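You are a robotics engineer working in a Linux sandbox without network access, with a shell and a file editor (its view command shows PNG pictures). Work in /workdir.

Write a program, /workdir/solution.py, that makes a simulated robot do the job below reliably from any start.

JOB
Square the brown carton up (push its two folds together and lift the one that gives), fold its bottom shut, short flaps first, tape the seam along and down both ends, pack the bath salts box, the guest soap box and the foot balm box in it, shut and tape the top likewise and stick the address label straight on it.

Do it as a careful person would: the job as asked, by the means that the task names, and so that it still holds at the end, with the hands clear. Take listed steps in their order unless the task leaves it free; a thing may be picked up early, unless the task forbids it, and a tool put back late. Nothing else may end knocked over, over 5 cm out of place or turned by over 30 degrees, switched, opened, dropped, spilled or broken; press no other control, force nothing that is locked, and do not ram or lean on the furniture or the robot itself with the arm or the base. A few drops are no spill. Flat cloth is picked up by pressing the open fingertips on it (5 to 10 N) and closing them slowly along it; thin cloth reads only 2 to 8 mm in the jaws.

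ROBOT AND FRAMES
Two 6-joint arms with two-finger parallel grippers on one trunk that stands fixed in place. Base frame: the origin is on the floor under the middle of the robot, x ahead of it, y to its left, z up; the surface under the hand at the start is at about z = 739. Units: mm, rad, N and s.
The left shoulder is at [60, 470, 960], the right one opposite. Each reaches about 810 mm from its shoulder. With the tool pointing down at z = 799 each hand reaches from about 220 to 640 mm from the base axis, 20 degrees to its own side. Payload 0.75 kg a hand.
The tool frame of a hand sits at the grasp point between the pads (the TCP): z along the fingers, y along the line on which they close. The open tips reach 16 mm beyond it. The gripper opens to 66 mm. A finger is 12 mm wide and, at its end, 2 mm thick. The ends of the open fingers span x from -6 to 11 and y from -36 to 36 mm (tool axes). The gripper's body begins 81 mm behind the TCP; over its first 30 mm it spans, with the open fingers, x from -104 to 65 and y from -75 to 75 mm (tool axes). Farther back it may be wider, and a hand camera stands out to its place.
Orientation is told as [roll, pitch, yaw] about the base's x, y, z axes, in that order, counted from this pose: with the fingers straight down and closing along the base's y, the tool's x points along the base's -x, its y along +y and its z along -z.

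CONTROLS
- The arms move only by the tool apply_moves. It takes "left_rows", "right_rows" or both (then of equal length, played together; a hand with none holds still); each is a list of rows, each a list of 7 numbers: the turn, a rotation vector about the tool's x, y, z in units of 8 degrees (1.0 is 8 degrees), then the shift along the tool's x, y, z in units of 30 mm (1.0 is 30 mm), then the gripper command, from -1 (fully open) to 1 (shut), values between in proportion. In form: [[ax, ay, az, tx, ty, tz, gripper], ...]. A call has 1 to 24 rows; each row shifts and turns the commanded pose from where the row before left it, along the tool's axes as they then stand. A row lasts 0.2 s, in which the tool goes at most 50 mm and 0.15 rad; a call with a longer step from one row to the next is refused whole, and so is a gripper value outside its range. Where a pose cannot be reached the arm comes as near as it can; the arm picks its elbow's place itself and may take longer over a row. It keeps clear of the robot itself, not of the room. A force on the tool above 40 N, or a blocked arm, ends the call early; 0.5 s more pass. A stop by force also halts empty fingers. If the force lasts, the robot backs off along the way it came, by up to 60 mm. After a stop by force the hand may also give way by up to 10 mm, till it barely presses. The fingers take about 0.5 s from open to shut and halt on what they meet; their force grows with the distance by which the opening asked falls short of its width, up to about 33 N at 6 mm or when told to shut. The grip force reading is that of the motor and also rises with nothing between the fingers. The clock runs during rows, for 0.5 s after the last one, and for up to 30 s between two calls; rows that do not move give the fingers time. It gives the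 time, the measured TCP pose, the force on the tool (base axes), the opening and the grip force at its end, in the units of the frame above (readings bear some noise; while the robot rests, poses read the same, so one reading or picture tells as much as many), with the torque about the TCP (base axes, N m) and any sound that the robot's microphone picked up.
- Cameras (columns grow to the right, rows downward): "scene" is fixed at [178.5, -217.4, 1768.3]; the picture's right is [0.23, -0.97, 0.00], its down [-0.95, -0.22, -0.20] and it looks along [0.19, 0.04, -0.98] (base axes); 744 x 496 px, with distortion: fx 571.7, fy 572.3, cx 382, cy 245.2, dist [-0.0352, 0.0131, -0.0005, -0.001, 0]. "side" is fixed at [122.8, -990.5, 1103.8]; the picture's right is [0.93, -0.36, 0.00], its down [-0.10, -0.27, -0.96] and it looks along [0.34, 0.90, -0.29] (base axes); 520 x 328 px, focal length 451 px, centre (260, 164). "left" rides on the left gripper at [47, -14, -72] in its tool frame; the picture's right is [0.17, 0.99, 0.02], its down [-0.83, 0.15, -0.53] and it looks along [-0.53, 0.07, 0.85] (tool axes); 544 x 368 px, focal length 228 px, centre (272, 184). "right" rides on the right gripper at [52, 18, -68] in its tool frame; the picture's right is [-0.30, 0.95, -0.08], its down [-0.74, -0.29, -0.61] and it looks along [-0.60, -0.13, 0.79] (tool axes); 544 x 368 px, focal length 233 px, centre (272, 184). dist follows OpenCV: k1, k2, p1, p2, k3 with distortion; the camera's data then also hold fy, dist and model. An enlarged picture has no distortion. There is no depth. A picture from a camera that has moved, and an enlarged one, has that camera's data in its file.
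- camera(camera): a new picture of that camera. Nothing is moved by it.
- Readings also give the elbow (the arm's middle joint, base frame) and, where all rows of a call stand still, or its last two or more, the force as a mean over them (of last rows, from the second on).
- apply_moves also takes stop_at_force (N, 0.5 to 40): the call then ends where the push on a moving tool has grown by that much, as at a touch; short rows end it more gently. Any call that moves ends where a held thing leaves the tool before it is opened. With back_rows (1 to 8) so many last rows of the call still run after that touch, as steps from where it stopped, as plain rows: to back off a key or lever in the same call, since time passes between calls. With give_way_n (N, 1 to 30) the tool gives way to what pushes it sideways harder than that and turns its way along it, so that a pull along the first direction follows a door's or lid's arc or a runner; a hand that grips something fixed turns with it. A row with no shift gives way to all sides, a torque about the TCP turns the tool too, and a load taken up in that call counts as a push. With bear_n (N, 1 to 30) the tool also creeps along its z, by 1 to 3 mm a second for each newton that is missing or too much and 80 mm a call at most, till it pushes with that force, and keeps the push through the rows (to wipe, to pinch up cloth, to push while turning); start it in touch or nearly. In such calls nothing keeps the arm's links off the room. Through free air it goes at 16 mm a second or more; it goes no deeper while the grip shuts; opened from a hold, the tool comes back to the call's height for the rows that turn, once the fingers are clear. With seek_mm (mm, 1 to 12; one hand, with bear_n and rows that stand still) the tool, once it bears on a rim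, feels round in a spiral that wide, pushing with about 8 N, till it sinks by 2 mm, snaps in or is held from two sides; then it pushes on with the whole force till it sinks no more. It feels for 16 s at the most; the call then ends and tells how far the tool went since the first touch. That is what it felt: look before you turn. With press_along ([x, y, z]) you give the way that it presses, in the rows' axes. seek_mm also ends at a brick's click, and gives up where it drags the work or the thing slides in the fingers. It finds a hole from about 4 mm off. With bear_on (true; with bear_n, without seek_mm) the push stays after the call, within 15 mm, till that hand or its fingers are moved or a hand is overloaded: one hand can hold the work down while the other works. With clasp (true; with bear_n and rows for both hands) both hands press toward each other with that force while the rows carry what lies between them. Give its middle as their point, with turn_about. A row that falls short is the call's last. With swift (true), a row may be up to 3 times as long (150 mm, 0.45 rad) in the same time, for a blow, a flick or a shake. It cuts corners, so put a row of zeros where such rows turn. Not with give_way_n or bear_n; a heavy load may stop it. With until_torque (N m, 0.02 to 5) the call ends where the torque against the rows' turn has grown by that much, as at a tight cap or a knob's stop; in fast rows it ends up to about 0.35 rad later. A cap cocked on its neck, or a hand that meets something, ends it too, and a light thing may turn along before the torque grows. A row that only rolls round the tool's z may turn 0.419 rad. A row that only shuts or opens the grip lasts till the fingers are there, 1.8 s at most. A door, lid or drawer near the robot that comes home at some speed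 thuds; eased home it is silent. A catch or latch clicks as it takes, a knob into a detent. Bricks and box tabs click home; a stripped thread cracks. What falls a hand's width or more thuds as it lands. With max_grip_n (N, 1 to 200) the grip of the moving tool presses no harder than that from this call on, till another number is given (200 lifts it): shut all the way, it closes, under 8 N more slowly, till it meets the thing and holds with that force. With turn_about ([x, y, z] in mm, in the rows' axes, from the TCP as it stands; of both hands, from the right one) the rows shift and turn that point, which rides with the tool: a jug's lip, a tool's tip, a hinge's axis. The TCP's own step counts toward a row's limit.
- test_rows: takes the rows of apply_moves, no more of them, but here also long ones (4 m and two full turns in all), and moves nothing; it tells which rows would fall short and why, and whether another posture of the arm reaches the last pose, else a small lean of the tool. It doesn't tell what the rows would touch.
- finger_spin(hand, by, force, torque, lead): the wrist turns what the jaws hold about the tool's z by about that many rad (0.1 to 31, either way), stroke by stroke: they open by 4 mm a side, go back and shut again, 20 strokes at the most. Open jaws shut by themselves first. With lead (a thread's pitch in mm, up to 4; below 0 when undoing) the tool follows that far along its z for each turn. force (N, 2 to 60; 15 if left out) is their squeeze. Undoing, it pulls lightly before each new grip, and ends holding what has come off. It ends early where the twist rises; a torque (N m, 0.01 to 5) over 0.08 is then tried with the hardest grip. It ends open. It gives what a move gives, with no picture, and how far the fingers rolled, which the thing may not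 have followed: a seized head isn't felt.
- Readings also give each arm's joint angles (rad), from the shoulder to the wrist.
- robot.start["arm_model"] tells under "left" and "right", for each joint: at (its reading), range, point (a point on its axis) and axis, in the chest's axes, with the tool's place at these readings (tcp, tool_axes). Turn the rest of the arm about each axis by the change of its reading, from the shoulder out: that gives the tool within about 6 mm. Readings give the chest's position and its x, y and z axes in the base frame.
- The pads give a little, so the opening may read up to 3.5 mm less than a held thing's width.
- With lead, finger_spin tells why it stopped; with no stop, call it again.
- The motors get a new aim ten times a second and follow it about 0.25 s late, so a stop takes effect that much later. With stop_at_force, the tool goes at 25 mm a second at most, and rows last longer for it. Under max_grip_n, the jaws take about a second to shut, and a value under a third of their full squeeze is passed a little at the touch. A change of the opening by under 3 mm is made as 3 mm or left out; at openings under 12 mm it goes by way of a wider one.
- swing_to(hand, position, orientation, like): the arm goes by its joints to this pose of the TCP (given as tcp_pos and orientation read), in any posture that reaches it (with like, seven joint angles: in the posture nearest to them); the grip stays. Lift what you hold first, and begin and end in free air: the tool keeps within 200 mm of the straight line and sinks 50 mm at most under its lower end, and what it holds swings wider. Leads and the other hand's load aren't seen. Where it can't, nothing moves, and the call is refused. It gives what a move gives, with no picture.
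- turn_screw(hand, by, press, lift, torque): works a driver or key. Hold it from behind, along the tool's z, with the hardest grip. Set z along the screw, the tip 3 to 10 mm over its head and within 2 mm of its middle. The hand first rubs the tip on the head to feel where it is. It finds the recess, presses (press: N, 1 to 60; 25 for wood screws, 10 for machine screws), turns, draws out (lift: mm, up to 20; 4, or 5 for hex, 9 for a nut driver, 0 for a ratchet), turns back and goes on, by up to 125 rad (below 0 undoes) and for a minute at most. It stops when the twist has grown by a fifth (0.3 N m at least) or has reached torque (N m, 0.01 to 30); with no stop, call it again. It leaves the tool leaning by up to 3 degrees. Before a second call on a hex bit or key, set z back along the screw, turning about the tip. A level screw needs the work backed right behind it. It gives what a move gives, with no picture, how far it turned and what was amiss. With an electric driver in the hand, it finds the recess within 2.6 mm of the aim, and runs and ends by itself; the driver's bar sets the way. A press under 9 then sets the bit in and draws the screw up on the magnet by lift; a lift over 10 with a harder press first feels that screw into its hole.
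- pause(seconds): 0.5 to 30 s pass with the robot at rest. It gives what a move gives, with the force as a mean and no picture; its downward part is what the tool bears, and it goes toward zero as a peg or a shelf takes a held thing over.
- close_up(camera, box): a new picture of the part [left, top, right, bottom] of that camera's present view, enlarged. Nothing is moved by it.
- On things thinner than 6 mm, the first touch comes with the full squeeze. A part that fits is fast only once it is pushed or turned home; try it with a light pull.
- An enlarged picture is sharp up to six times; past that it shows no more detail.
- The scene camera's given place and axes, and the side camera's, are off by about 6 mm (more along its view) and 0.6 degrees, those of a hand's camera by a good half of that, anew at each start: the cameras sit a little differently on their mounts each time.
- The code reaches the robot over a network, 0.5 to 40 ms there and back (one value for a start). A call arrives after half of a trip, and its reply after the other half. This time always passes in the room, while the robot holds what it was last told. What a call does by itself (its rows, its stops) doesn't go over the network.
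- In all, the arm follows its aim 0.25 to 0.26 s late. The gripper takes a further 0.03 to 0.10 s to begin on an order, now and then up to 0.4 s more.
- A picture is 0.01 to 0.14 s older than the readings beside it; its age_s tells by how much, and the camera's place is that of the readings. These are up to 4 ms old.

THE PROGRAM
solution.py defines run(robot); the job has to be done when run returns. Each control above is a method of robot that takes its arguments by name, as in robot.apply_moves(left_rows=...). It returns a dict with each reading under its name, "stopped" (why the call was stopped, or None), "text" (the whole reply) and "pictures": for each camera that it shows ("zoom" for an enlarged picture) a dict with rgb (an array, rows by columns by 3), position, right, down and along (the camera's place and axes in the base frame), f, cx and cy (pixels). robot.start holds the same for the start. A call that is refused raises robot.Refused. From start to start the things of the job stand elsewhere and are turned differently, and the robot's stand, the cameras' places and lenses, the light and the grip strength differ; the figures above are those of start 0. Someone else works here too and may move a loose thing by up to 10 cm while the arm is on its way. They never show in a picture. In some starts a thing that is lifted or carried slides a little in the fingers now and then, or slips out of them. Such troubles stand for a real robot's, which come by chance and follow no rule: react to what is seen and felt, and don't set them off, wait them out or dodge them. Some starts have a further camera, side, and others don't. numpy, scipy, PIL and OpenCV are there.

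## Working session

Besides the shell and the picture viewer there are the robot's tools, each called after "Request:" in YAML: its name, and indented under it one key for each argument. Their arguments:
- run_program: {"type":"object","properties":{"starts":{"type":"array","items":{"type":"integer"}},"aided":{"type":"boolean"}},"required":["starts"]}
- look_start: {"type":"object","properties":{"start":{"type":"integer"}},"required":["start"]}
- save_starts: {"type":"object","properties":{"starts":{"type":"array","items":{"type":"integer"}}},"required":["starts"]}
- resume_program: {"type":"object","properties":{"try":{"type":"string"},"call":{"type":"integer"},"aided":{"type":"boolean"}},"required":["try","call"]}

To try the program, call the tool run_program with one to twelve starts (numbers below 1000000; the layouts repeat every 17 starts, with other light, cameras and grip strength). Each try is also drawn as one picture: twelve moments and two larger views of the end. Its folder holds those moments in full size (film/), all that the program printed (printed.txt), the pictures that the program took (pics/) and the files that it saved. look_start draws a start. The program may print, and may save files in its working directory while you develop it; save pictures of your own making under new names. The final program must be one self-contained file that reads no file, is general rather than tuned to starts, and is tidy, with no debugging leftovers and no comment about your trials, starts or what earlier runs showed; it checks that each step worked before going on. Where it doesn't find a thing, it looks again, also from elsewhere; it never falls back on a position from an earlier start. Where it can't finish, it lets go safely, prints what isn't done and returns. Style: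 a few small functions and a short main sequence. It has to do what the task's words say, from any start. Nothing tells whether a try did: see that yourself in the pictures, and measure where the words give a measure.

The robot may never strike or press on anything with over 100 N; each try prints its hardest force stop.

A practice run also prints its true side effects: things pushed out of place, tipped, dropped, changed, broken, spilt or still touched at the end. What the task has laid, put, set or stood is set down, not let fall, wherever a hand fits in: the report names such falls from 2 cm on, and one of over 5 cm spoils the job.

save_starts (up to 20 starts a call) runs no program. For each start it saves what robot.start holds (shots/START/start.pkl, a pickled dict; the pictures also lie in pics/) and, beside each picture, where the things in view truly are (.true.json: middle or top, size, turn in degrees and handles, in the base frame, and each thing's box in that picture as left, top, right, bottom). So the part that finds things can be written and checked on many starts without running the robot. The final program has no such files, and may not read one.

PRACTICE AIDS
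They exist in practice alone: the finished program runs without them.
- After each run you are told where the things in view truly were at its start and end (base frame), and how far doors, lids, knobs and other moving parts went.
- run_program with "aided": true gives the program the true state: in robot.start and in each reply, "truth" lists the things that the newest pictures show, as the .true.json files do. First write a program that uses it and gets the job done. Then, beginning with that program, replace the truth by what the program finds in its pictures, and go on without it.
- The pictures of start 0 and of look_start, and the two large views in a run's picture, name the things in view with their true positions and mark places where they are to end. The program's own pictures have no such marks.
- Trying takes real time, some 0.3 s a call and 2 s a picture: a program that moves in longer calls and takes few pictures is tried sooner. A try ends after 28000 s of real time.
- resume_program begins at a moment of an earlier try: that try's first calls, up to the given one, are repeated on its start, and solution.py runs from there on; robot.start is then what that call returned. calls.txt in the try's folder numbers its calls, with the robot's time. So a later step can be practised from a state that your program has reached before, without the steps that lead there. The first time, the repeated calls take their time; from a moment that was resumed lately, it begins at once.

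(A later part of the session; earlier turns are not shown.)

View /workdir/w/a.png

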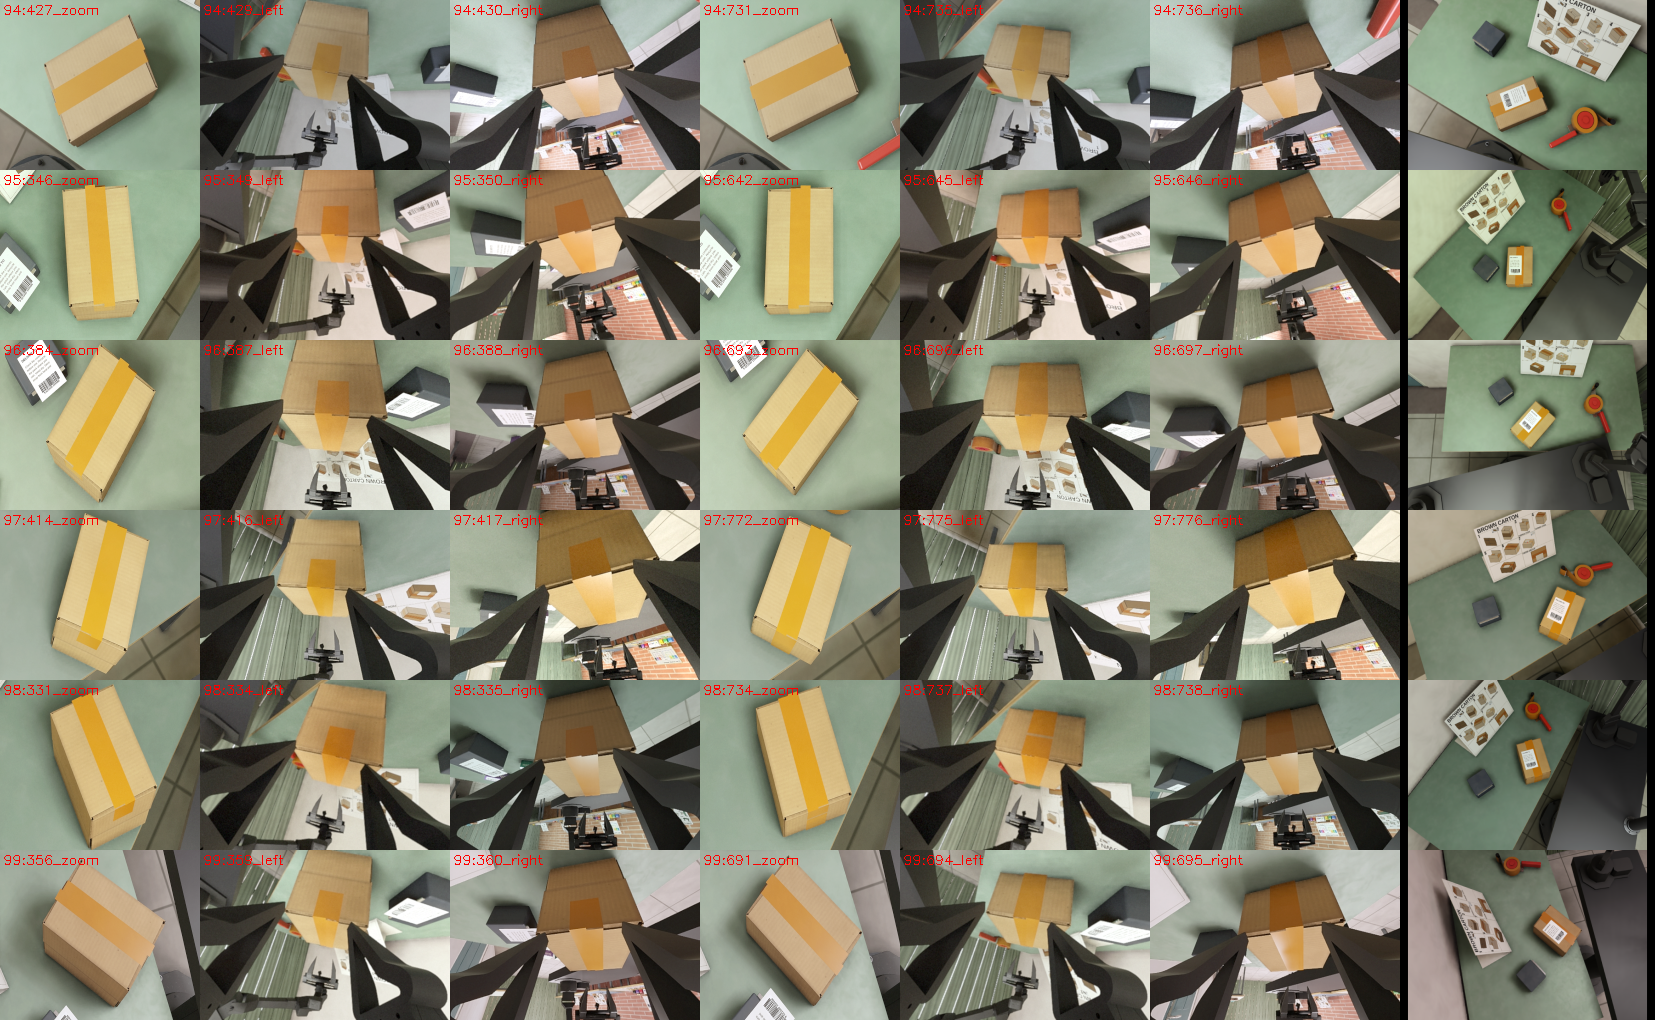

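View /workdir/w/b.png

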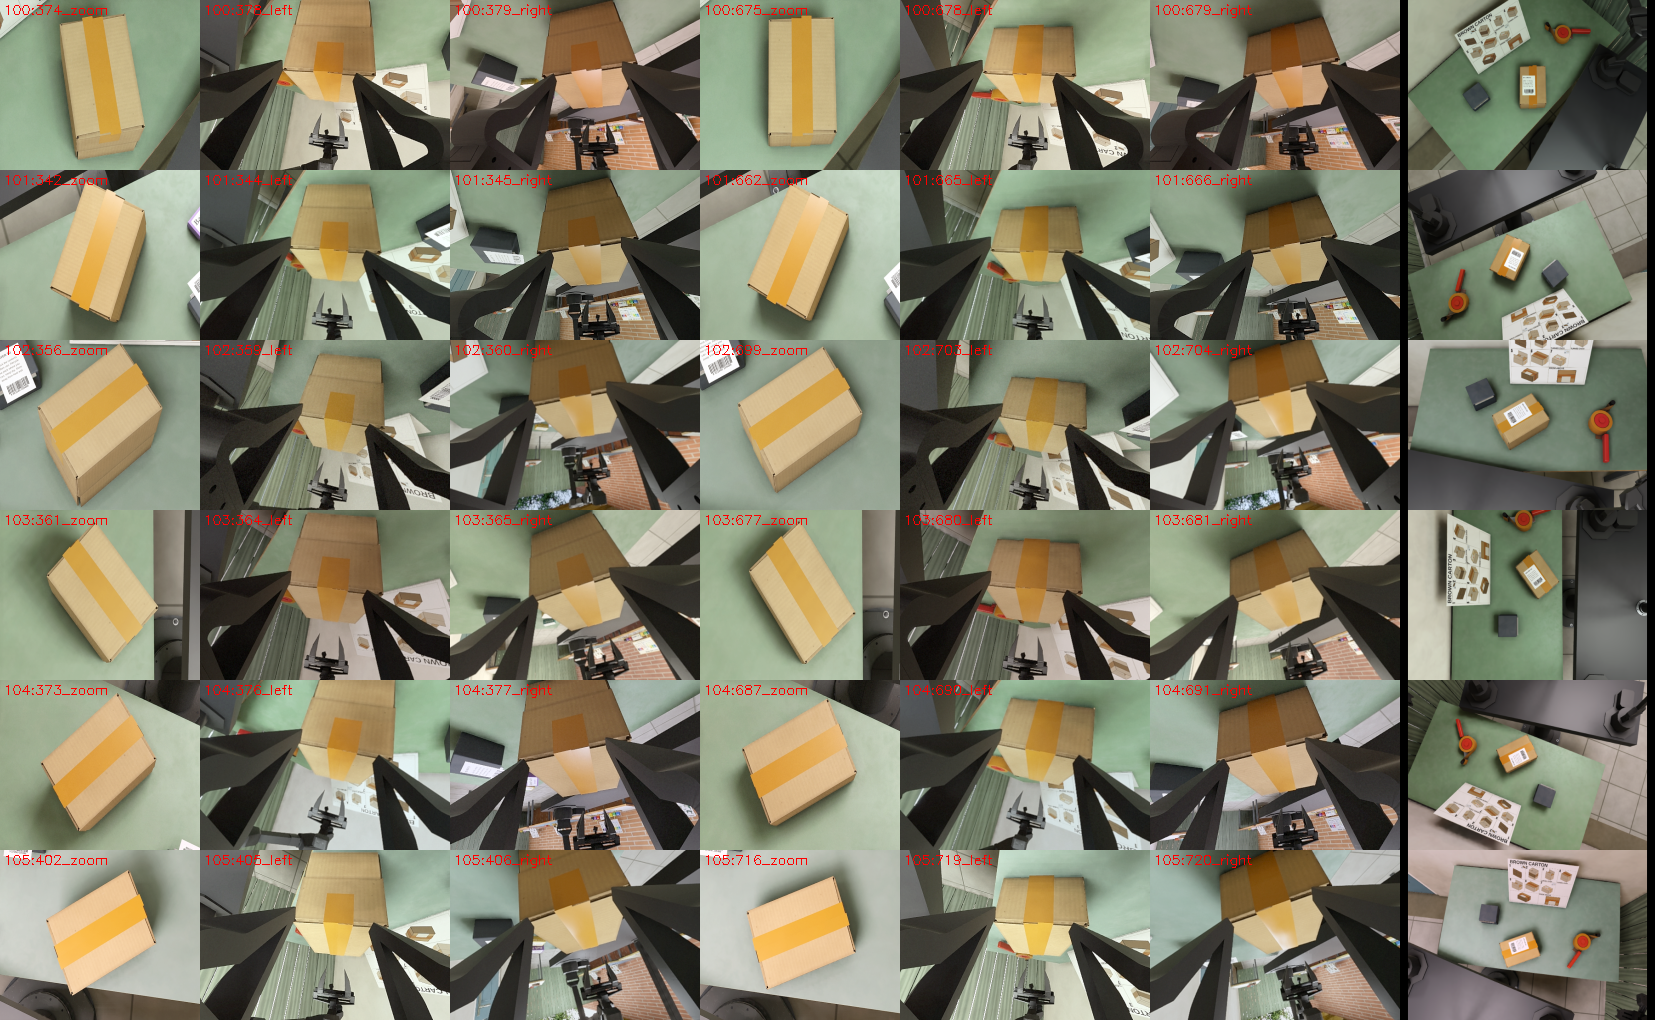

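```bash
cd /workdir; cmp solution.py w/solution_131.py && echo same
```

```text
same
```

Request:
run_program:
  starts: [106,107,108,109,110,123,124,125,126,127,111,112]

```text
start 106: the program ran to its end; ended at 1283 s after 617 calls; force stops 0; side effects: none; picture: runs/132_start106/film.png
truly, at the start (base frame, mm): bath salts box middle [356.0, 174.0, 763.0], turned -98.0 degrees; brown carton inside top [448.0, -141.0, 820.0], turned -125.0 degrees; guest soap box middle [463.0, 300.0, 758.0], turned 178.0 degrees; foot balm box middle [367.0, 39.0, 761.0], turned -101.0 degrees; address label middle [503.0, 50.0, 817.0], turned -100.0 degrees; label feeder middle [529.0, 46.0, 779.0], turned -100.0 degrees; brown carton back bottom flap middle [325.0, -238.0, 752.0], turned to 0.0 degrees (shut 90.0, open 0.0); brown carton front bottom flap middle [412.0, -115.0, 743.0], turned to 0.0 degrees (shut 90.0, open 0.0); brown carton left bottom flap middle [435.0, -89.0, 750.0], turned to 0.0 degrees (shut 90.0, open 0.0); brown carton right bottom flap middle [308.0, -269.0, 746.0], turned to -0.0 degrees (shut 90.0, open 0.0); brown carton back wall middle [398.0, -289.0, 752.0], turned to 178.0 degrees (shut 90.0, open 0.0); brown carton left wall middle [505.0, -138.0, 750.0], turned to 2.0 degrees (shut 90.0, open 0.0); brown carton right wall middle [378.0, -318.0, 746.0], turned to 2.0 degrees (shut 90.0, open 0.0); brown carton back top flap middle [470.0, -340.0, 752.0], turned to 0.0 degrees (shut 90.0, open 0.0); brown carton front top flap middle [557.0, -218.0, 743.0], turned to 0.0 degrees (shut 90.0, open 0.0); brown carton left top flap middle [574.0, -187.0, 750.0], turned to 0.0 degrees (shut 90.0, open 0.0)
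truly, at the end (base frame, mm): brown carton middle [464.0, -108.0, 794.0], turned -53.0 degrees; bath salts box middle [412.0, -151.0, 805.0], turned -142.0 degrees; brown carton inside top [403.0, -155.0, 749.0], turned -53.0 degrees; guest soap box middle [405.0, -119.0, 764.0], turned 38.0 degrees; foot balm box middle [444.0, -163.0, 767.0], turned -142.0 degrees; address label middle [417.0, -140.0, 846.0], turned -142.0 degrees; red tape gun middle [435.0, -530.0, 770.0], turned -45.0 degrees
truly, parts that move: brown carton back bottom flap turns from 90 (shut) to 0 (open) degrees: 0 at the start, -4 to 90.3 on the way, 90 at the end; brown carton front bottom flap turns from 90 (shut) to 0 (open) degrees: 0 at the start, -0.1 to 90.3 on the way, 90 at the end; brown carton left bottom flap turns from 90 (shut) to 0 (open) degrees: 0 at the start, 0 to 149.6 on the way, 89.7 at the end; brown carton right bottom flap turns from 90 (shut) to 0 (open) degrees: -0 at the start, -0 to 148.9 on the way, 89.7 at the end; brown carton back wall turns from 90 (shut) to 0 (open) degrees: 178 at the start, 45 to 178 on the way, 90.7 at the end; brown carton left wall turns from 90 (shut) to 0 (open) degrees: 2 at the start, 2 to 135 on the way, 89.3 at the end; brown carton right wall turns from 90 (shut) to 0 (open) degrees: 2 at the start, 2 to 135 on the way, 89.3 at the end; brown carton back top flap turns from 90 (shut) to 0 (open) degrees: 0 at the start, 0 to 90.3 on the way, 90.2 at the end

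start 107: the program ran to its end; ended at 1294 s after 627 calls; force stops 0; side effects: none; picture: runs/132_start107/film.png
truly, at the start (base frame, mm): brown carton middle [502.0, -165.0, 736.0], turned -89.0 degrees; bath salts box middle [459.0, 61.0, 754.0], turned 167.0 degrees; brown carton inside top [457.0, -166.0, 812.0], turned -89.0 degrees; guest soap box middle [629.0, 200.0, 749.0], turned -11.0 degrees; foot balm box middle [427.0, 206.0, 752.0], turned 76.0 degrees; address label middle [619.0, 83.0, 809.0], turned -106.0 degrees; brown carton front bottom flap middle [413.0, -167.0, 736.0], turned to 0.0 degrees (shut 90.0, open 0.0); brown carton left bottom flap middle [416.0, -132.0, 742.0], turned to 0.0 degrees (shut 90.0, open 0.0); brown carton back bottom flap middle [417.0, -317.0, 745.0], turned to 0.0 degrees (shut 90.0, open 0.0); brown carton left wall middle [501.0, -130.0, 742.0], turned to 2.0 degrees (shut 90.0, open 0.0); brown carton back wall middle [505.0, -315.0, 745.0], turned to 178.0 degrees (shut 90.0, open 0.0); brown carton left top flap middle [586.0, -128.0, 742.0], turned to 0.0 degrees (shut 90.0, open 0.0); brown carton front top flap middle [591.0, -163.0, 736.0], turned to 0.0 degrees (shut 90.0, open 0.0); brown carton back top flap middle [594.0, -313.0, 745.0], turned to 0.0 degrees (shut 90.0, open 0.0); label feeder middle [643.0, 76.0, 771.0], turned -106.0 degrees; red tape gun middle [488.0, -557.0, 763.0], turned -47.0 degrees
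truly, at the end (base frame, mm): brown carton middle [477.0, -101.0, 786.0], turned -50.0 degrees; bath salts box middle [424.0, -150.0, 793.0], turned 42.0 degrees; brown carton inside top [418.0, -150.0, 742.0], turned -50.0 degrees; guest soap box middle [422.0, -114.0, 755.0], turned -139.0 degrees; foot balm box middle [458.0, -155.0, 758.0], turned 42.0 degrees; address label middle [437.0, -136.0, 839.0], turned -140.0 degrees; red tape gun middle [488.0, -556.0, 763.0], turned -47.0 degrees
truly, parts that move: brown carton front bottom flap turns from 90 (shut) to 0 (open) degrees: 0 at the start, -0.1 to 90.4 on the way, 90 at the end; brown carton left bottom flap turns from 90 (shut) to 0 (open) degrees: 0 at the start, -0.6 to 154.4 on the way, 89.7 at the end; brown carton back bottom flap turns from 90 (shut) to 0 (open) degrees: 0 at the start, -4.2 to 90.4 on the way, 90 at the end; brown carton left wall turns from 90 (shut) to 0 (open) degrees: 2 at the start, 2 to 135 on the way, 87.6 at the end; brown carton back wall turns from 90 (shut) to 0 (open) degrees: 178 at the start, 45 to 178 on the way, 92.4 at the end; brown carton left top flap turns from 90 (shut) to 0 (open) degrees: 0 at the start, -0.6 to 153.8 on the way, 92.3 at the end; brown carton front top flap turns from 90 (shut) to 0 (open) degrees: 0 at the start, -0.4 to 90.4 on the way, 90.4 at the end; brown carton back top flap turns from 90 (shut) to 0 (open) degrees: 0 at the start, -0.4 to 90.4 on the way, 90.2 at the end

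start 108: the program ran to its end; ended at 1344 s after 648 calls; force stops 0; side effects: none; picture: runs/132_start108/film.png
truly, at the start (base frame, mm): brown carton middle [452.0, -114.0, 748.0], turned -101.0 degrees; bath salts box middle [458.0, 103.0, 766.0], turned 2.0 degrees; brown carton inside top [408.0, -105.0, 825.0], turned -101.0 degrees; guest soap box middle [444.0, 352.0, 761.0], turned 78.0 degrees; foot balm box middle [525.0, 187.0, 764.0], turned 13.0 degrees; address label middle [653.0, 134.0, 822.0], turned -60.0 degrees; brown carton left bottom flap middle [376.0, -62.0, 755.0], turned to 0.0 degrees (shut 90.0, open 0.0); brown carton front bottom flap middle [365.0, -96.0, 748.0], turned to 0.0 degrees (shut 90.0, open 0.0); brown carton left wall middle [459.0, -79.0, 755.0], turned to 2.0 degrees (shut 90.0, open 0.0); brown carton back bottom flap middle [335.0, -243.0, 757.0], turned to 0.0 degrees (shut 90.0, open 0.0); brown carton back wall middle [422.0, -261.0, 757.0], turned to 178.0 degrees (shut 90.0, open 0.0); brown carton left top flap middle [542.0, -96.0, 755.0], turned to 0.0 degrees (shut 90.0, open 0.0); brown carton front top flap middle [539.0, -131.0, 748.0], turned to 0.0 degrees (shut 90.0, open 0.0); brown carton back top flap middle [509.0, -278.0, 757.0], turned to 0.0 degrees (shut 90.0, open 0.0); label feeder middle [676.0, 147.0, 784.0], turned -60.0 degrees
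truly, at the end (base frame, mm): brown carton middle [481.0, -113.0, 799.0], turned -54.0 degrees; bath salts box middle [430.0, -158.0, 803.0], turned 38.0 degrees; brown carton inside top [418.0, -158.0, 754.0], turned -54.0 degrees; guest soap box middle [427.0, -123.0, 767.0], turned 35.0 degrees; foot balm box middle [460.0, -166.0, 770.0], turned 38.0 degrees; address label middle [438.0, -142.0, 851.0], turned -145.0 degrees; red tape gun middle [518.0, -492.0, 775.0], turned -12.0 degrees
truly, parts that move: brown carton left bottom flap turns from 90 (shut) to 0 (open) degrees: 0 at the start, 0 to 150.9 on the way, 89.7 at the end; brown carton front bottom flap turns from 90 (shut) to 0 (open) degrees: 0 at the start, -0.1 to 90.3 on the way, 90 at the end; brown carton left wall turns from 90 (shut) to 0 (open) degrees: 2 at the start, 2 to 135 on the way, 88.1 at the end; brown carton back bottom flap turns from 90 (shut) to 0 (open) degrees: 0 at the start, -3.6 to 90.3 on the way, 90 at the end; brown carton back wall turns from 90 (shut) to 0 (open) degrees: 178 at the start, 45 to 178 on the way, 91.9 at the end; brown carton left top flap turns from 90 (shut) to 0 (open) degrees: 0 at the start, 0 to 149.7 on the way, 90 at the end; brown carton front top flap turns from 90 (shut) to 0 (open) degrees: 0 at the start, -1.3 to 90.3 on the way, 90.3 at the end; brown carton back top flap turns from 90 (shut) to 0 (open) degrees: 0 at the start, 0 to 90.3 on the way, 90.2 at the end

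start 109: the program ran to its end; ended at 1307 s after 638 calls; force stops 0; side effects: none; picture: runs/132_start109/film.png
truly, at the start (base frame, mm): brown carton middle [434.0, -194.0, 733.0], turned -83.0 degrees; bath salts box middle [392.0, 104.0, 750.0], turned -117.0 degrees; brown carton inside top [390.0, -200.0, 810.0], turned -83.0 degrees; guest soap box middle [255.0, 130.0, 745.0], turned 160.0 degrees; foot balm box middle [461.0, 235.0, 748.0], turned 50.0 degrees; address label middle [550.0, 89.0, 806.0], turned -101.0 degrees; brown carton left bottom flap middle [346.0, -170.0, 739.0], turned to 0.0 degrees (shut 90.0, open 0.0); brown carton front bottom flap middle [346.0, -205.0, 733.0], turned to 0.0 degrees (shut 90.0, open 0.0); brown carton left wall middle [430.0, -160.0, 739.0], turned to 2.0 degrees (shut 90.0, open 0.0); label feeder middle [575.0, 85.0, 769.0], turned -101.0 degrees; brown carton back bottom flap middle [364.0, -354.0, 742.0], turned to 0.0 degrees (shut 90.0, open 0.0); brown carton left top flap middle [514.0, -149.0, 739.0], turned to 0.0 degrees (shut 90.0, open 0.0); brown carton front top flap middle [522.0, -184.0, 733.0], turned to 0.0 degrees (shut 90.0, open 0.0); brown carton back wall middle [453.0, -343.0, 742.0], turned to 178.0 degrees (shut 90.0, open 0.0); brown carton right bottom flap middle [372.0, -388.0, 735.0], turned to -0.0 degrees (shut 90.0, open 0.0); brown carton right wall middle [457.0, -378.0, 735.0], turned to 2.0 degrees (shut 90.0, open 0.0)
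truly, at the end (base frame, mm): brown carton middle [489.0, -99.0, 783.0], turned -53.0 degrees; bath salts box middle [432.0, -147.0, 787.0], turned -141.0 degrees; brown carton inside top [427.0, -145.0, 739.0], turned -53.0 degrees; guest soap box middle [430.0, -112.0, 751.0], turned 38.0 degrees; foot balm box middle [464.0, -153.0, 754.0], turned 39.0 degrees; address label middle [446.0, -136.0, 836.0], turned -144.0 degrees
truly, parts that move: brown carton left bottom flap turns from 90 (shut) to 0 (open) degrees: 0 at the start, 0 to 150 on the way, 89.7 at the end; brown carton front bottom flap turns from 90 (shut) to 0 (open) degrees: 0 at the start, -0.1 to 90.3 on the way, 90 at the end; brown carton left wall turns from 90 (shut) to 0 (open) degrees: 2 at the start, 2 to 135 on the way, 88.2 at the end; brown carton back bottom flap turns from 90 (shut) to 0 (open) degrees: 0 at the start, -4 to 90.3 on the way, 90 at the end; brown carton left top flap turns from 90 (shut) to 0 (open) degrees: 0 at the start, -0.6 to 149.8 on the way, 90 at the end; brown carton front top flap turns from 90 (shut) to 0 (open) degrees: 0 at the start, -0.7 to 90.3 on the way, 90.3 at the end; brown carton back wall turns from 90 (shut) to 0 (open) degrees: 178 at the start, 45 to 178 on the way, 91.8 at the end; brown carton right bottom flap turns from 90 (shut) to 0 (open) degrees: -0 at the start, -0.3 to 148.6 on the way, 89.7 at the end

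start 110: the program ran to its end; ended at 1794 s after 845 calls; force stops 0; side effects: none; picture: runs/132_start110/film.png
truly, at the start (base frame, mm): brown carton middle [495.0, -66.0, 741.0], turned -76.0 degrees; bath salts box middle [458.0, 141.0, 758.0], turned -160.0 degrees; brown carton inside top [451.0, -77.0, 818.0], turned -76.0 degrees; guest soap box middle [328.0, 153.0, 754.0], turned -63.0 degrees; foot balm box middle [361.0, 325.0, 756.0], turned 5.0 degrees; address label middle [503.0, 329.0, 814.0], turned -91.0 degrees; brown carton left bottom flap middle [404.0, -53.0, 747.0], turned to 0.0 degrees (shut 90.0, open 0.0); brown carton front bottom flap middle [408.0, -88.0, 741.0], turned to 0.0 degrees (shut 90.0, open 0.0); brown carton left wall middle [486.0, -32.0, 747.0], turned to 2.0 degrees (shut 90.0, open 0.0); brown carton back bottom flap middle [445.0, -233.0, 750.0], turned to 0.0 degrees (shut 90.0, open 0.0); label feeder middle [529.0, 328.0, 777.0], turned -91.0 degrees; brown carton right bottom flap middle [457.0, -266.0, 744.0], turned to -0.0 degrees (shut 90.0, open 0.0); brown carton back wall middle [531.0, -212.0, 750.0], turned to 178.0 degrees (shut 90.0, open 0.0); brown carton left top flap middle [569.0, -11.0, 747.0], turned to 0.0 degrees (shut 90.0, open 0.0); brown carton front top flap middle [581.0, -45.0, 741.0], turned to 0.0 degrees (shut 90.0, open 0.0); brown carton right wall middle [540.0, -246.0, 744.0], turned to 2.0 degrees (shut 90.0, open 0.0)
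truly, at the end (base frame, mm): brown carton middle [487.0, -96.0, 792.0], turned -49.0 degrees; bath salts box middle [439.0, -146.0, 796.0], turned -137.0 degrees; brown carton inside top [428.0, -146.0, 747.0], turned -49.0 degrees; guest soap box middle [432.0, -113.0, 759.0], turned -137.0 degrees; foot balm box middle [467.0, -153.0, 762.0], turned 43.0 degrees; address label middle [449.0, -136.0, 844.0], turned -139.0 degrees
truly, parts that move: brown carton left bottom flap turns from 90 (shut) to 0 (open) degrees: 0 at the start, 0 to 152.1 on the way, 89.7 at the end; brown carton front bottom flap turns from 90 (shut) to 0 (open) degrees: 0 at the start, -0.1 to 90.4 on the way, 90 at the end; brown carton left wall turns from 90 (shut) to 0 (open) degrees: 2 at the start, 2 to 135 on the way, 87.4 at the end; brown carton back bottom flap turns from 90 (shut) to 0 (open) degrees: 0 at the start, -4.6 to 90.4 on the way, 90 at the end; brown carton right bottom flap turns from 90 (shut) to 0 (open) degrees: -0 at the start, -0.5 to 150.1 on the way, 89.7 at the end; brown carton back wall turns from 90 (shut) to 0 (open) degrees: 178 at the start, 45 to 178 on the way, 92.6 at the end; brown carton left top flap turns from 90 (shut) to 0 (open) degrees: 0 at the start, -0.9 to 151.7 on the way, 90.7 at the end; brown carton front top flap turns from 90 (shut) to 0 (open) degrees: 0 at the start, -0.8 to 90.4 on the way, 90.3 at the end

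start 123: the program ran to its end; ended at 891 s after 443 calls; force stops 0; side effects: none; picture: runs/132_start123/film.png
truly, at the start (base frame, mm): bath salts box middle [356.0, 174.0, 763.0], turned -98.0 degrees; brown carton inside top [448.0, -141.0, 820.0], turned -125.0 degrees; guest soap box middle [463.0, 300.0, 758.0], turned 178.0 degrees; foot balm box middle [367.0, 39.0, 761.0], turned -101.0 degrees; address label middle [503.0, 50.0, 817.0], turned -100.0 degrees; brown carton back bottom flap middle [325.0, -238.0, 752.0], turned to 0.0 degrees (shut 90.0, open 0.0); label feeder middle [529.0, 46.0, 779.0], turned -100.0 degrees; brown carton right bottom flap middle [308.0, -269.0, 746.0], turned to -0.0 degrees (shut 90.0, open 0.0); brown carton front bottom flap middle [412.0, -115.0, 743.0], turned to 0.0 degrees (shut 90.0, open 0.0); brown carton back wall middle [398.0, -289.0, 752.0], turned to 178.0 degrees (shut 90.0, open 0.0); brown carton left bottom flap middle [435.0, -89.0, 750.0], turned to 0.0 degrees (shut 90.0, open 0.0); brown carton right wall middle [378.0, -318.0, 746.0], turned to 2.0 degrees (shut 90.0, open 0.0); brown carton left wall middle [505.0, -138.0, 750.0], turned to 2.0 degrees (shut 90.0, open 0.0); brown carton back top flap middle [470.0, -340.0, 752.0], turned to 0.0 degrees (shut 90.0, open 0.0); brown carton right top flap middle [447.0, -367.0, 746.0], turned to -0.0 degrees (shut 90.0, open 0.0); brown carton front top flap middle [557.0, -218.0, 743.0], turned to 0.0 degrees (shut 90.0, open 0.0)
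truly, at the end (base frame, mm): brown carton middle [457.0, -114.0, 794.0], turned -51.0 degrees; bath salts box middle [356.0, 174.0, 763.0], turned -98.0 degrees; brown carton inside top [398.0, -162.0, 749.0], turned -51.0 degrees; guest soap box middle [400.0, -124.0, 764.0], turned 39.0 degrees; foot balm box middle [358.0, 303.0, 761.0], turned -90.0 degrees; address label middle [503.0, 50.0, 817.0], turned -100.0 degrees; red tape gun middle [481.0, -602.0, 770.0], turned -45.0 degrees
truly, parts that move: brown carton back bottom flap turns from 90 (shut) to 0 (open) degrees: 0 at the start, -3 to 90.4 on the way, 90.2 at the end; brown carton right bottom flap turns from 90 (shut) to 0 (open) degrees: -0 at the start, -0.6 to 152 on the way, 89.9 at the end; brown carton front bottom flap turns from 90 (shut) to 0 (open) degrees: 0 at the start, -0.1 to 90.3 on the way, 90.2 at the end; brown carton back wall turns from 90 (shut) to 0 (open) degrees: 178 at the start, 45 to 178 on the way, 91.9 at the end; brown carton left bottom flap turns from 90 (shut) to 0 (open) degrees: 0 at the start, 0 to 161 on the way, 89.9 at the end; brown carton right wall turns from 90 (shut) to 0 (open) degrees: 2 at the start, 2 to 135 on the way, 88.1 at the end; brown carton left wall turns from 90 (shut) to 0 (open) degrees: 2 at the start, 2 to 135 on the way, 88.1 at the end; brown carton back top flap turns from 90 (shut) to 0 (open) degrees: 0 at the start, 0 to 4 on the way, 1.1 at the end
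Stopped because the carton would not stay in its place. Not done: packing the boxes, shutting and taping the top, sticking the label on, putting the tape gun back.

start 124: the program ran to its end; ended at 1323 s after 631 calls; force stops 0; side effects: none; picture: runs/132_start124/film.png
truly, at the start (base frame, mm): brown carton middle [502.0, -165.0, 736.0], turned -89.0 degrees; bath salts box middle [459.0, 61.0, 754.0], turned 167.0 degrees; brown carton inside top [457.0, -166.0, 812.0], turned -89.0 degrees; guest soap box middle [629.0, 199.0, 749.0], turned -11.0 degrees; foot balm box middle [427.0, 206.0, 752.0], turned 76.0 degrees; address label middle [619.0, 83.0, 809.0], turned -107.0 degrees; brown carton left bottom flap middle [416.0, -132.0, 742.0], turned to 0.0 degrees (shut 90.0, open 0.0); brown carton front bottom flap middle [413.0, -167.0, 736.0], turned to 0.0 degrees (shut 90.0, open 0.0); brown carton left wall middle [501.0, -130.0, 742.0], turned to 2.0 degrees (shut 90.0, open 0.0); brown carton back bottom flap middle [417.0, -317.0, 745.0], turned to 0.0 degrees (shut 90.0, open 0.0); label feeder middle [643.0, 75.0, 771.0], turned -107.0 degrees; brown carton right bottom flap middle [421.0, -352.0, 738.0], turned to -0.0 degrees (shut 90.0, open 0.0); brown carton back wall middle [505.0, -315.0, 745.0], turned to 178.0 degrees (shut 90.0, open 0.0); brown carton left top flap middle [586.0, -128.0, 742.0], turned to 0.0 degrees (shut 90.0, open 0.0); brown carton front top flap middle [591.0, -163.0, 736.0], turned to 0.0 degrees (shut 90.0, open 0.0); brown carton right wall middle [506.0, -350.0, 738.0], turned to 2.0 degrees (shut 90.0, open 0.0)
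truly, at the end (base frame, mm): brown carton middle [476.0, -109.0, 786.0], turned -53.0 degrees; bath salts box middle [420.0, -152.0, 793.0], turned 39.0 degrees; brown carton inside top [415.0, -156.0, 742.0], turned -53.0 degrees; guest soap box middle [422.0, -119.0, 755.0], turned -142.0 degrees; foot balm box middle [450.0, -161.0, 758.0], turned 39.0 degrees; address label middle [431.0, -143.0, 839.0], turned -142.0 degrees; red tape gun middle [486.0, -555.0, 763.0], turned -47.0 degrees
truly, parts that move: brown carton left bottom flap turns from 90 (shut) to 0 (open) degrees: 0 at the start, -0.6 to 151.7 on the way, 89.7 at the end; brown carton front bottom flap turns from 90 (shut) to 0 (open) degrees: 0 at the start, -0.1 to 90.3 on the way, 90 at the end; brown carton left wall turns from 90 (shut) to 0 (open) degrees: 2 at the start, 2 to 135 on the way, 88 at the end; brown carton back bottom flap turns from 90 (shut) to 0 (open) degrees: 0 at the start, -4.5 to 90.3 on the way, 90 at the end; brown carton right bottom flap turns from 90 (shut) to 0 (open) degrees: -0 at the start, -0.3 to 150.5 on the way, 89.7 at the end; brown carton back wall turns from 90 (shut) to 0 (open) degrees: 178 at the start, 45 to 178 on the way, 92 at the end; brown carton left top flap turns from 90 (shut) to 0 (open) degrees: 0 at the start, -1.5 to 154.3 on the way, 92.5 at the end; brown carton front top flap turns from 90 (shut) to 0 (open) degrees: 0 at the start, -0.3 to 90.4 on the way, 90.4 at the end

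start 125: the program ran to its end; ended at 1415 s after 680 calls; force stops 0; side effects: none; picture: runs/132_start125/film.png
truly, at the start (base frame, mm): brown carton middle [452.0, -114.0, 748.0], turned -101.0 degrees; bath salts box middle [458.0, 103.0, 766.0], turned 2.0 degrees; brown carton inside top [408.0, -105.0, 825.0], turned -101.0 degrees; guest soap box middle [444.0, 352.0, 761.0], turned 78.0 degrees; foot balm box middle [525.0, 187.0, 764.0], turned 13.0 degrees; address label middle [653.0, 134.0, 822.0], turned -60.0 degrees; brown carton left bottom flap middle [376.0, -62.0, 755.0], turned to 0.0 degrees (shut 90.0, open 0.0); brown carton front bottom flap middle [365.0, -96.0, 748.0], turned to 0.0 degrees (shut 90.0, open 0.0); brown carton back bottom flap middle [335.0, -243.0, 757.0], turned to 0.0 degrees (shut 90.0, open 0.0); brown carton left wall middle [459.0, -79.0, 755.0], turned to 2.0 degrees (shut 90.0, open 0.0); brown carton right bottom flap middle [332.0, -278.0, 751.0], turned to -0.0 degrees (shut 90.0, open 0.0); brown carton back wall middle [422.0, -261.0, 757.0], turned to 178.0 degrees (shut 90.0, open 0.0); brown carton left top flap middle [542.0, -96.0, 755.0], turned to 0.0 degrees (shut 90.0, open 0.0); brown carton front top flap middle [539.0, -131.0, 748.0], turned to 0.0 degrees (shut 90.0, open 0.0); brown carton back top flap middle [509.0, -278.0, 757.0], turned to 0.0 degrees (shut 90.0, open 0.0); label feeder middle [676.0, 147.0, 784.0], turned -60.0 degrees
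truly, at the end (base frame, mm): brown carton middle [474.0, -110.0, 799.0], turned -55.0 degrees; bath salts box middle [421.0, -154.0, 803.0], turned 36.0 degrees; brown carton inside top [411.0, -153.0, 754.0], turned -55.0 degrees; guest soap box middle [416.0, -119.0, 767.0], turned -144.0 degrees; foot balm box middle [448.0, -165.0, 770.0], turned 36.0 degrees; address label middle [429.0, -145.0, 851.0], turned -146.0 degrees; red tape gun middle [521.0, -492.0, 775.0], turned -12.0 degrees
truly, parts that move: brown carton left bottom flap turns from 90 (shut) to 0 (open) degrees: 0 at the start, 0 to 148.2 on the way, 89.7 at the end; brown carton front bottom flap turns from 90 (shut) to 0 (open) degrees: 0 at the start, -1.2 to 90.3 on the way, 90 at the end; brown carton back bottom flap turns from 90 (shut) to 0 (open) degrees: 0 at the start, -4.6 to 90.3 on the way, 90 at the end; brown carton left wall turns from 90 (shut) to 0 (open) degrees: 2 at the start, 2 to 135 on the way, 88.8 at the end; brown carton right bottom flap turns from 90 (shut) to 0 (open) degrees: -0 at the start, -0.5 to 148.7 on the way, 89.7 at the end; brown carton back wall turns from 90 (shut) to 0 (open) degrees: 178 at the start, 45 to 178 on the way, 91.2 at the end; brown carton left top flap turns from 90 (shut) to 0 (open) degrees: 0 at the start, -0.3 to 147.1 on the way, 90 at the end; brown carton front top flap turns from 90 (shut) to 0 (open) degrees: 0 at the start, -0.3 to 90.3 on the way, 90.3 at the end

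start 126: the program ran to its end; ended at 1316 s after 637 calls; force stops 0; side effects: none; picture: runs/132_start126/film.png
truly, at the start (base frame, mm): brown carton middle [434.0, -194.0, 733.0], turned -83.0 degrees; bath salts box middle [392.0, 104.0, 750.0], turned -117.0 degrees; brown carton inside top [390.0, -200.0, 810.0], turned -83.0 degrees; guest soap box middle [255.0, 130.0, 745.0], turned 160.0 degrees; foot balm box middle [461.0, 235.0, 748.0], turned 50.0 degrees; address label middle [550.0, 89.0, 806.0], turned -101.0 degrees; brown carton back wall middle [453.0, -343.0, 742.0], turned to 178.0 degrees (shut 90.0, open 0.0); brown carton back bottom flap middle [364.0, -354.0, 742.0], turned to 0.0 degrees (shut 90.0, open 0.0); brown carton front bottom flap middle [346.0, -205.0, 733.0], turned to 0.0 degrees (shut 90.0, open 0.0); brown carton left wall middle [430.0, -160.0, 739.0], turned to 2.0 degrees (shut 90.0, open 0.0); brown carton left bottom flap middle [346.0, -170.0, 739.0], turned to 0.0 degrees (shut 90.0, open 0.0); brown carton back top flap middle [541.0, -332.0, 742.0], turned to 0.0 degrees (shut 90.0, open 0.0); brown carton front top flap middle [522.0, -184.0, 733.0], turned to 0.0 degrees (shut 90.0, open 0.0); brown carton left top flap middle [514.0, -149.0, 739.0], turned to 0.0 degrees (shut 90.0, open 0.0); label feeder middle [575.0, 85.0, 769.0], turned -101.0 degrees; red tape gun middle [569.0, -517.0, 760.0], turned 34.0 degrees
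truly, at the end (base frame, mm): brown carton middle [464.0, -99.0, 783.0], turned -51.0 degrees; bath salts box middle [413.0, -147.0, 787.0], turned -138.0 degrees; brown carton inside top [405.0, -148.0, 739.0], turned -51.0 degrees; guest soap box middle [410.0, -114.0, 751.0], turned 41.0 degrees; foot balm box middle [443.0, -153.0, 754.0], turned 42.0 degrees; address label middle [419.0, -133.0, 836.0], turned -141.0 degrees
truly, parts that move: brown carton back wall turns from 90 (shut) to 0 (open) degrees: 178 at the start, 45 to 178 on the way, 92.2 at the end; brown carton back bottom flap turns from 90 (shut) to 0 (open) degrees: 0 at the start, -3.7 to 90.3 on the way, 90 at the end; brown carton front bottom flap turns from 90 (shut) to 0 (open) degrees: 0 at the start, -0.1 to 90.3 on the way, 90 at the end; brown carton left wall turns from 90 (shut) to 0 (open) degrees: 2 at the start, 2 to 135 on the way, 87.8 at the end; brown carton left bottom flap turns from 90 (shut) to 0 (open) degrees: 0 at the start, -0.2 to 150.5 on the way, 89.7 at the end; brown carton back top flap turns from 90 (shut) to 0 (open) degrees: 0 at the start, 0 to 90.3 on the way, 90.2 at the end; brown carton front top flap turns from 90 (shut) to 0 (open) degrees: 0 at the start, -0.6 to 90.4 on the way, 90.3 at the end; brown carton left top flap turns from 90 (shut) to 0 (open) degrees: 0 at the start, -0.7 to 152 on the way, 91.3 at the end

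start 127: the program ran to its end; ended at 770 s after 404 calls; force stops 0; side effects: none; picture: runs/132_start127/film.png
truly, at the start (base frame, mm): bath salts box middle [458.0, 141.0, 758.0], turned -160.0 degrees; brown carton inside top [451.0, -77.0, 818.0], turned -76.0 degrees; guest soap box middle [328.0, 153.0, 754.0], turned -63.0 degrees; foot balm box middle [361.0, 325.0, 756.0], turned 5.0 degrees; address label middle [503.0, 329.0, 814.0], turned -91.0 degrees; label feeder middle [529.0, 328.0, 777.0], turned -91.0 degrees; brown carton left bottom flap middle [404.0, -53.0, 747.0], turned to 0.0 degrees (shut 90.0, open 0.0); brown carton front bottom flap middle [408.0, -88.0, 741.0], turned to 0.0 degrees (shut 90.0, open 0.0); brown carton left wall middle [486.0, -32.0, 747.0], turned to 2.0 degrees (shut 90.0, open 0.0); brown carton back bottom flap middle [445.0, -233.0, 750.0], turned to 0.0 degrees (shut 90.0, open 0.0); brown carton right bottom flap middle [457.0, -266.0, 744.0], turned to -0.0 degrees (shut 90.0, open 0.0); brown carton back wall middle [531.0, -212.0, 750.0], turned to 178.0 degrees (shut 90.0, open 0.0); brown carton left top flap middle [569.0, -11.0, 747.0], turned to 0.0 degrees (shut 90.0, open 0.0); brown carton front top flap middle [581.0, -45.0, 741.0], turned to 0.0 degrees (shut 90.0, open 0.0); brown carton right wall middle [540.0, -246.0, 744.0], turned to 2.0 degrees (shut 90.0, open 0.0); brown carton back top flap middle [617.0, -190.0, 750.0], turned to 0.0 degrees (shut 90.0, open 0.0)
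truly, at the end (base frame, mm): brown carton middle [474.0, -110.0, 792.0], turned -50.0 degrees; bath salts box middle [383.0, 241.0, 758.0], turned -179.0 degrees; brown carton inside top [415.0, -160.0, 747.0], turned -50.0 degrees; guest soap box middle [338.0, 83.0, 754.0], turned -131.0 degrees; foot balm box middle [361.0, 325.0, 756.0], turned 5.0 degrees; address label middle [503.0, 329.0, 814.0], turned -91.0 degrees
truly, parts that move: brown carton left bottom flap turns from 90 (shut) to 0 (open) degrees: 0 at the start, 0 to 151.1 on the way, 90 at the end; brown carton front bottom flap turns from 90 (shut) to 0 (open) degrees: 0 at the start, -0.1 to 90.3 on the way, 90.3 at the end; brown carton left wall turns from 90 (shut) to 0 (open) degrees: 2 at the start, 2 to 135 on the way, 88 at the end; brown carton back bottom flap turns from 90 (shut) to 0 (open) degrees: 0 at the start, -5.3 to 90.4 on the way, 90.3 at the end; brown carton right bottom flap turns from 90 (shut) to 0 (open) degrees: -0 at the start, -0.5 to 151.5 on the way, 90 at the end; brown carton back wall turns from 90 (shut) to 0 (open) degrees: 178 at the start, 45 to 178 on the way, 92 at the end; brown carton left top flap turns from 90 (shut) to 0 (open) degrees: 0 at the start, -0.5 to 0 on the way, -0.5 at the end; brown carton front top flap turns from 90 (shut) to 0 (open) degrees: 0 at the start, -0.6 to 3.7 on the way, 0.9 at the end
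Stopped because the guest soap box has got out of reach. Not done: packing the boxes, shutting and taping the top, sticking the label on, putting the tape gun back.

start 111: the program ran to its end; ended at 1441 s after 727 calls; force stops 0; side effects: none; picture: runs/132_start111/film.png
truly, at the start (base frame, mm): bath salts box middle [481.0, 155.0, 759.0], turned 175.0 degrees; brown carton inside top [455.0, -96.0, 819.0], turned -115.0 degrees; guest soap box middle [498.0, 246.0, 754.0], turned 164.0 degrees; foot balm box middle [373.0, 59.0, 757.0], turned 59.0 degrees; address label middle [652.0, 77.0, 815.0], turned -110.0 degrees; brown carton back bottom flap middle [352.0, -214.0, 751.0], turned to 0.0 degrees (shut 90.0, open 0.0); brown carton back wall middle [433.0, -251.0, 751.0], turned to 178.0 degrees (shut 90.0, open 0.0); brown carton right bottom flap middle [341.0, -247.0, 744.0], turned to -0.0 degrees (shut 90.0, open 0.0); brown carton front bottom flap middle [415.0, -77.0, 742.0], turned to 0.0 degrees (shut 90.0, open 0.0); brown carton left bottom flap middle [433.0, -47.0, 748.0], turned to 0.0 degrees (shut 90.0, open 0.0); brown carton left wall middle [510.0, -82.0, 748.0], turned to 2.0 degrees (shut 90.0, open 0.0); brown carton back top flap middle [514.0, -287.0, 751.0], turned to 0.0 degrees (shut 90.0, open 0.0); brown carton front top flap middle [576.0, -151.0, 742.0], turned to 0.0 degrees (shut 90.0, open 0.0); brown carton left top flap middle [587.0, -118.0, 748.0], turned to 0.0 degrees (shut 90.0, open 0.0); red tape gun middle [404.0, -446.0, 769.0], turned -48.0 degrees
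truly, at the end (base frame, mm): brown carton middle [466.0, -111.0, 792.0], turned -53.0 degrees; bath salts box middle [414.0, -153.0, 796.0], turned 38.0 degrees; brown carton inside top [405.0, -157.0, 748.0], turned -53.0 degrees; guest soap box middle [413.0, -120.0, 760.0], turned 37.0 degrees; foot balm box middle [441.0, -166.0, 763.0], turned 38.0 degrees; address label middle [428.0, -142.0, 845.0], turned -143.0 degrees; red tape gun middle [403.0, -444.0, 769.0], turned -48.0 degrees
truly, parts that move: brown carton back bottom flap turns from 90 (shut) to 0 (open) degrees: 0 at the start, -4.1 to 90.4 on the way, 90 at the end; brown carton back wall turns from 90 (shut) to 0 (open) degrees: 178 at the start, 45 to 178 on the way, 91.1 at the end; brown carton right bottom flap turns from 90 (shut) to 0 (open) degrees: -0 at the start, -0.6 to 153.5 on the way, 89.7 at the end; brown carton front bottom flap turns from 90 (shut) to 0 (open) degrees: 0 at the start, -0.7 to 90.4 on the way, 90 at the end; brown carton left bottom flap turns from 90 (shut) to 0 (open) degrees: 0 at the start, 0 to 150.5 on the way, 89.7 at the end; brown carton left wall turns from 90 (shut) to 0 (open) degrees: 2 at the start, 2 to 135 on the way, 88.9 at the end; brown carton back top flap turns from 90 (shut) to 0 (open) degrees: 0 at the start, 0 to 90.4 on the way, 90.3 at the end; brown carton front top flap turns from 90 (shut) to 0 (open) degrees: 0 at the start, -0.5 to 90.4 on the way, 90.4 at the end

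start 112: the program ran to its end; ended at 1286 s after 632 calls; force stops 0; side effects: none; picture: runs/132_start112/film.png
truly, at the start (base frame, mm): brown carton middle [427.0, -240.0, 732.0], turned -96.0 degrees; bath salts box middle [400.0, -50.0, 750.0], turned -159.0 degrees; brown carton inside top [382.0, -235.0, 809.0], turned -96.0 degrees; guest soap box middle [377.0, 179.0, 745.0], turned -82.0 degrees; foot balm box middle [347.0, 63.0, 748.0], turned 11.0 degrees; address label middle [553.0, -10.0, 806.0], turned -91.0 degrees; brown carton front bottom flap middle [338.0, -230.0, 732.0], turned to 0.0 degrees (shut 90.0, open 0.0); brown carton left bottom flap middle [346.0, -196.0, 739.0], turned to 0.0 degrees (shut 90.0, open 0.0); brown carton back bottom flap middle [322.0, -379.0, 741.0], turned to 0.0 degrees (shut 90.0, open 0.0); brown carton left wall middle [430.0, -205.0, 739.0], turned to 2.0 degrees (shut 90.0, open 0.0); brown carton back wall middle [410.0, -389.0, 741.0], turned to 178.0 degrees (shut 90.0, open 0.0); brown carton right bottom flap middle [322.0, -415.0, 735.0], turned to -0.0 degrees (shut 90.0, open 0.0); brown carton right wall middle [406.0, -424.0, 735.0], turned to 2.0 degrees (shut 90.0, open 0.0); brown carton left top flap middle [515.0, -215.0, 739.0], turned to 0.0 degrees (shut 90.0, open 0.0); brown carton front top flap middle [515.0, -250.0, 732.0], turned to 0.0 degrees (shut 90.0, open 0.0); brown carton back top flap middle [498.0, -399.0, 741.0], turned to 0.0 degrees (shut 90.0, open 0.0)
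truly, at the end (base frame, mm): brown carton middle [472.0, -105.0, 783.0], turned -50.0 degrees; bath salts box middle [419.0, -155.0, 788.0], turned -138.0 degrees; brown carton inside top [413.0, -154.0, 738.0], turned -50.0 degrees; guest soap box middle [418.0, -123.0, 751.0], turned -139.0 degrees; foot balm box middle [448.0, -161.0, 754.0], turned 43.0 degrees; address label middle [432.0, -141.0, 835.0], turned -140.0 degrees; red tape gun middle [421.0, -638.0, 759.0], turned -38.0 degrees
truly, parts that move: brown carton front bottom flap turns from 90 (shut) to 0 (open) degrees: 0 at the start, -0.7 to 90.3 on the way, 90 at the end; brown carton left bottom flap turns from 90 (shut) to 0 (open) degrees: 0 at the start, -1 to 149 on the way, 89.7 at the end; brown carton back bottom flap turns from 90 (shut) to 0 (open) degrees: 0 at the start, -3.9 to 90.3 on the way, 90 at the end; brown carton left wall turns from 90 (shut) to 0 (open) degrees: 2 at the start, 2 to 135 on the way, 87.8 at the end; brown carton back wall turns from 90 (shut) to 0 (open) degrees: 178 at the start, 45 to 178 on the way, 92.2 at the end; brown carton right bottom flap turns from 90 (shut) to 0 (open) degrees: -0 at the start, -0 to 148.5 on the way, 89.7 at the end; brown carton right wall turns from 90 (shut) to 0 (open) degrees: 2 at the start, 2 to 135 on the way, 87.8 at the end; brown carton left top flap turns from 90 (shut) to 0 (open) degrees: 0 at the start, -0.1 to 150.9 on the way, 90.6 at the end
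```

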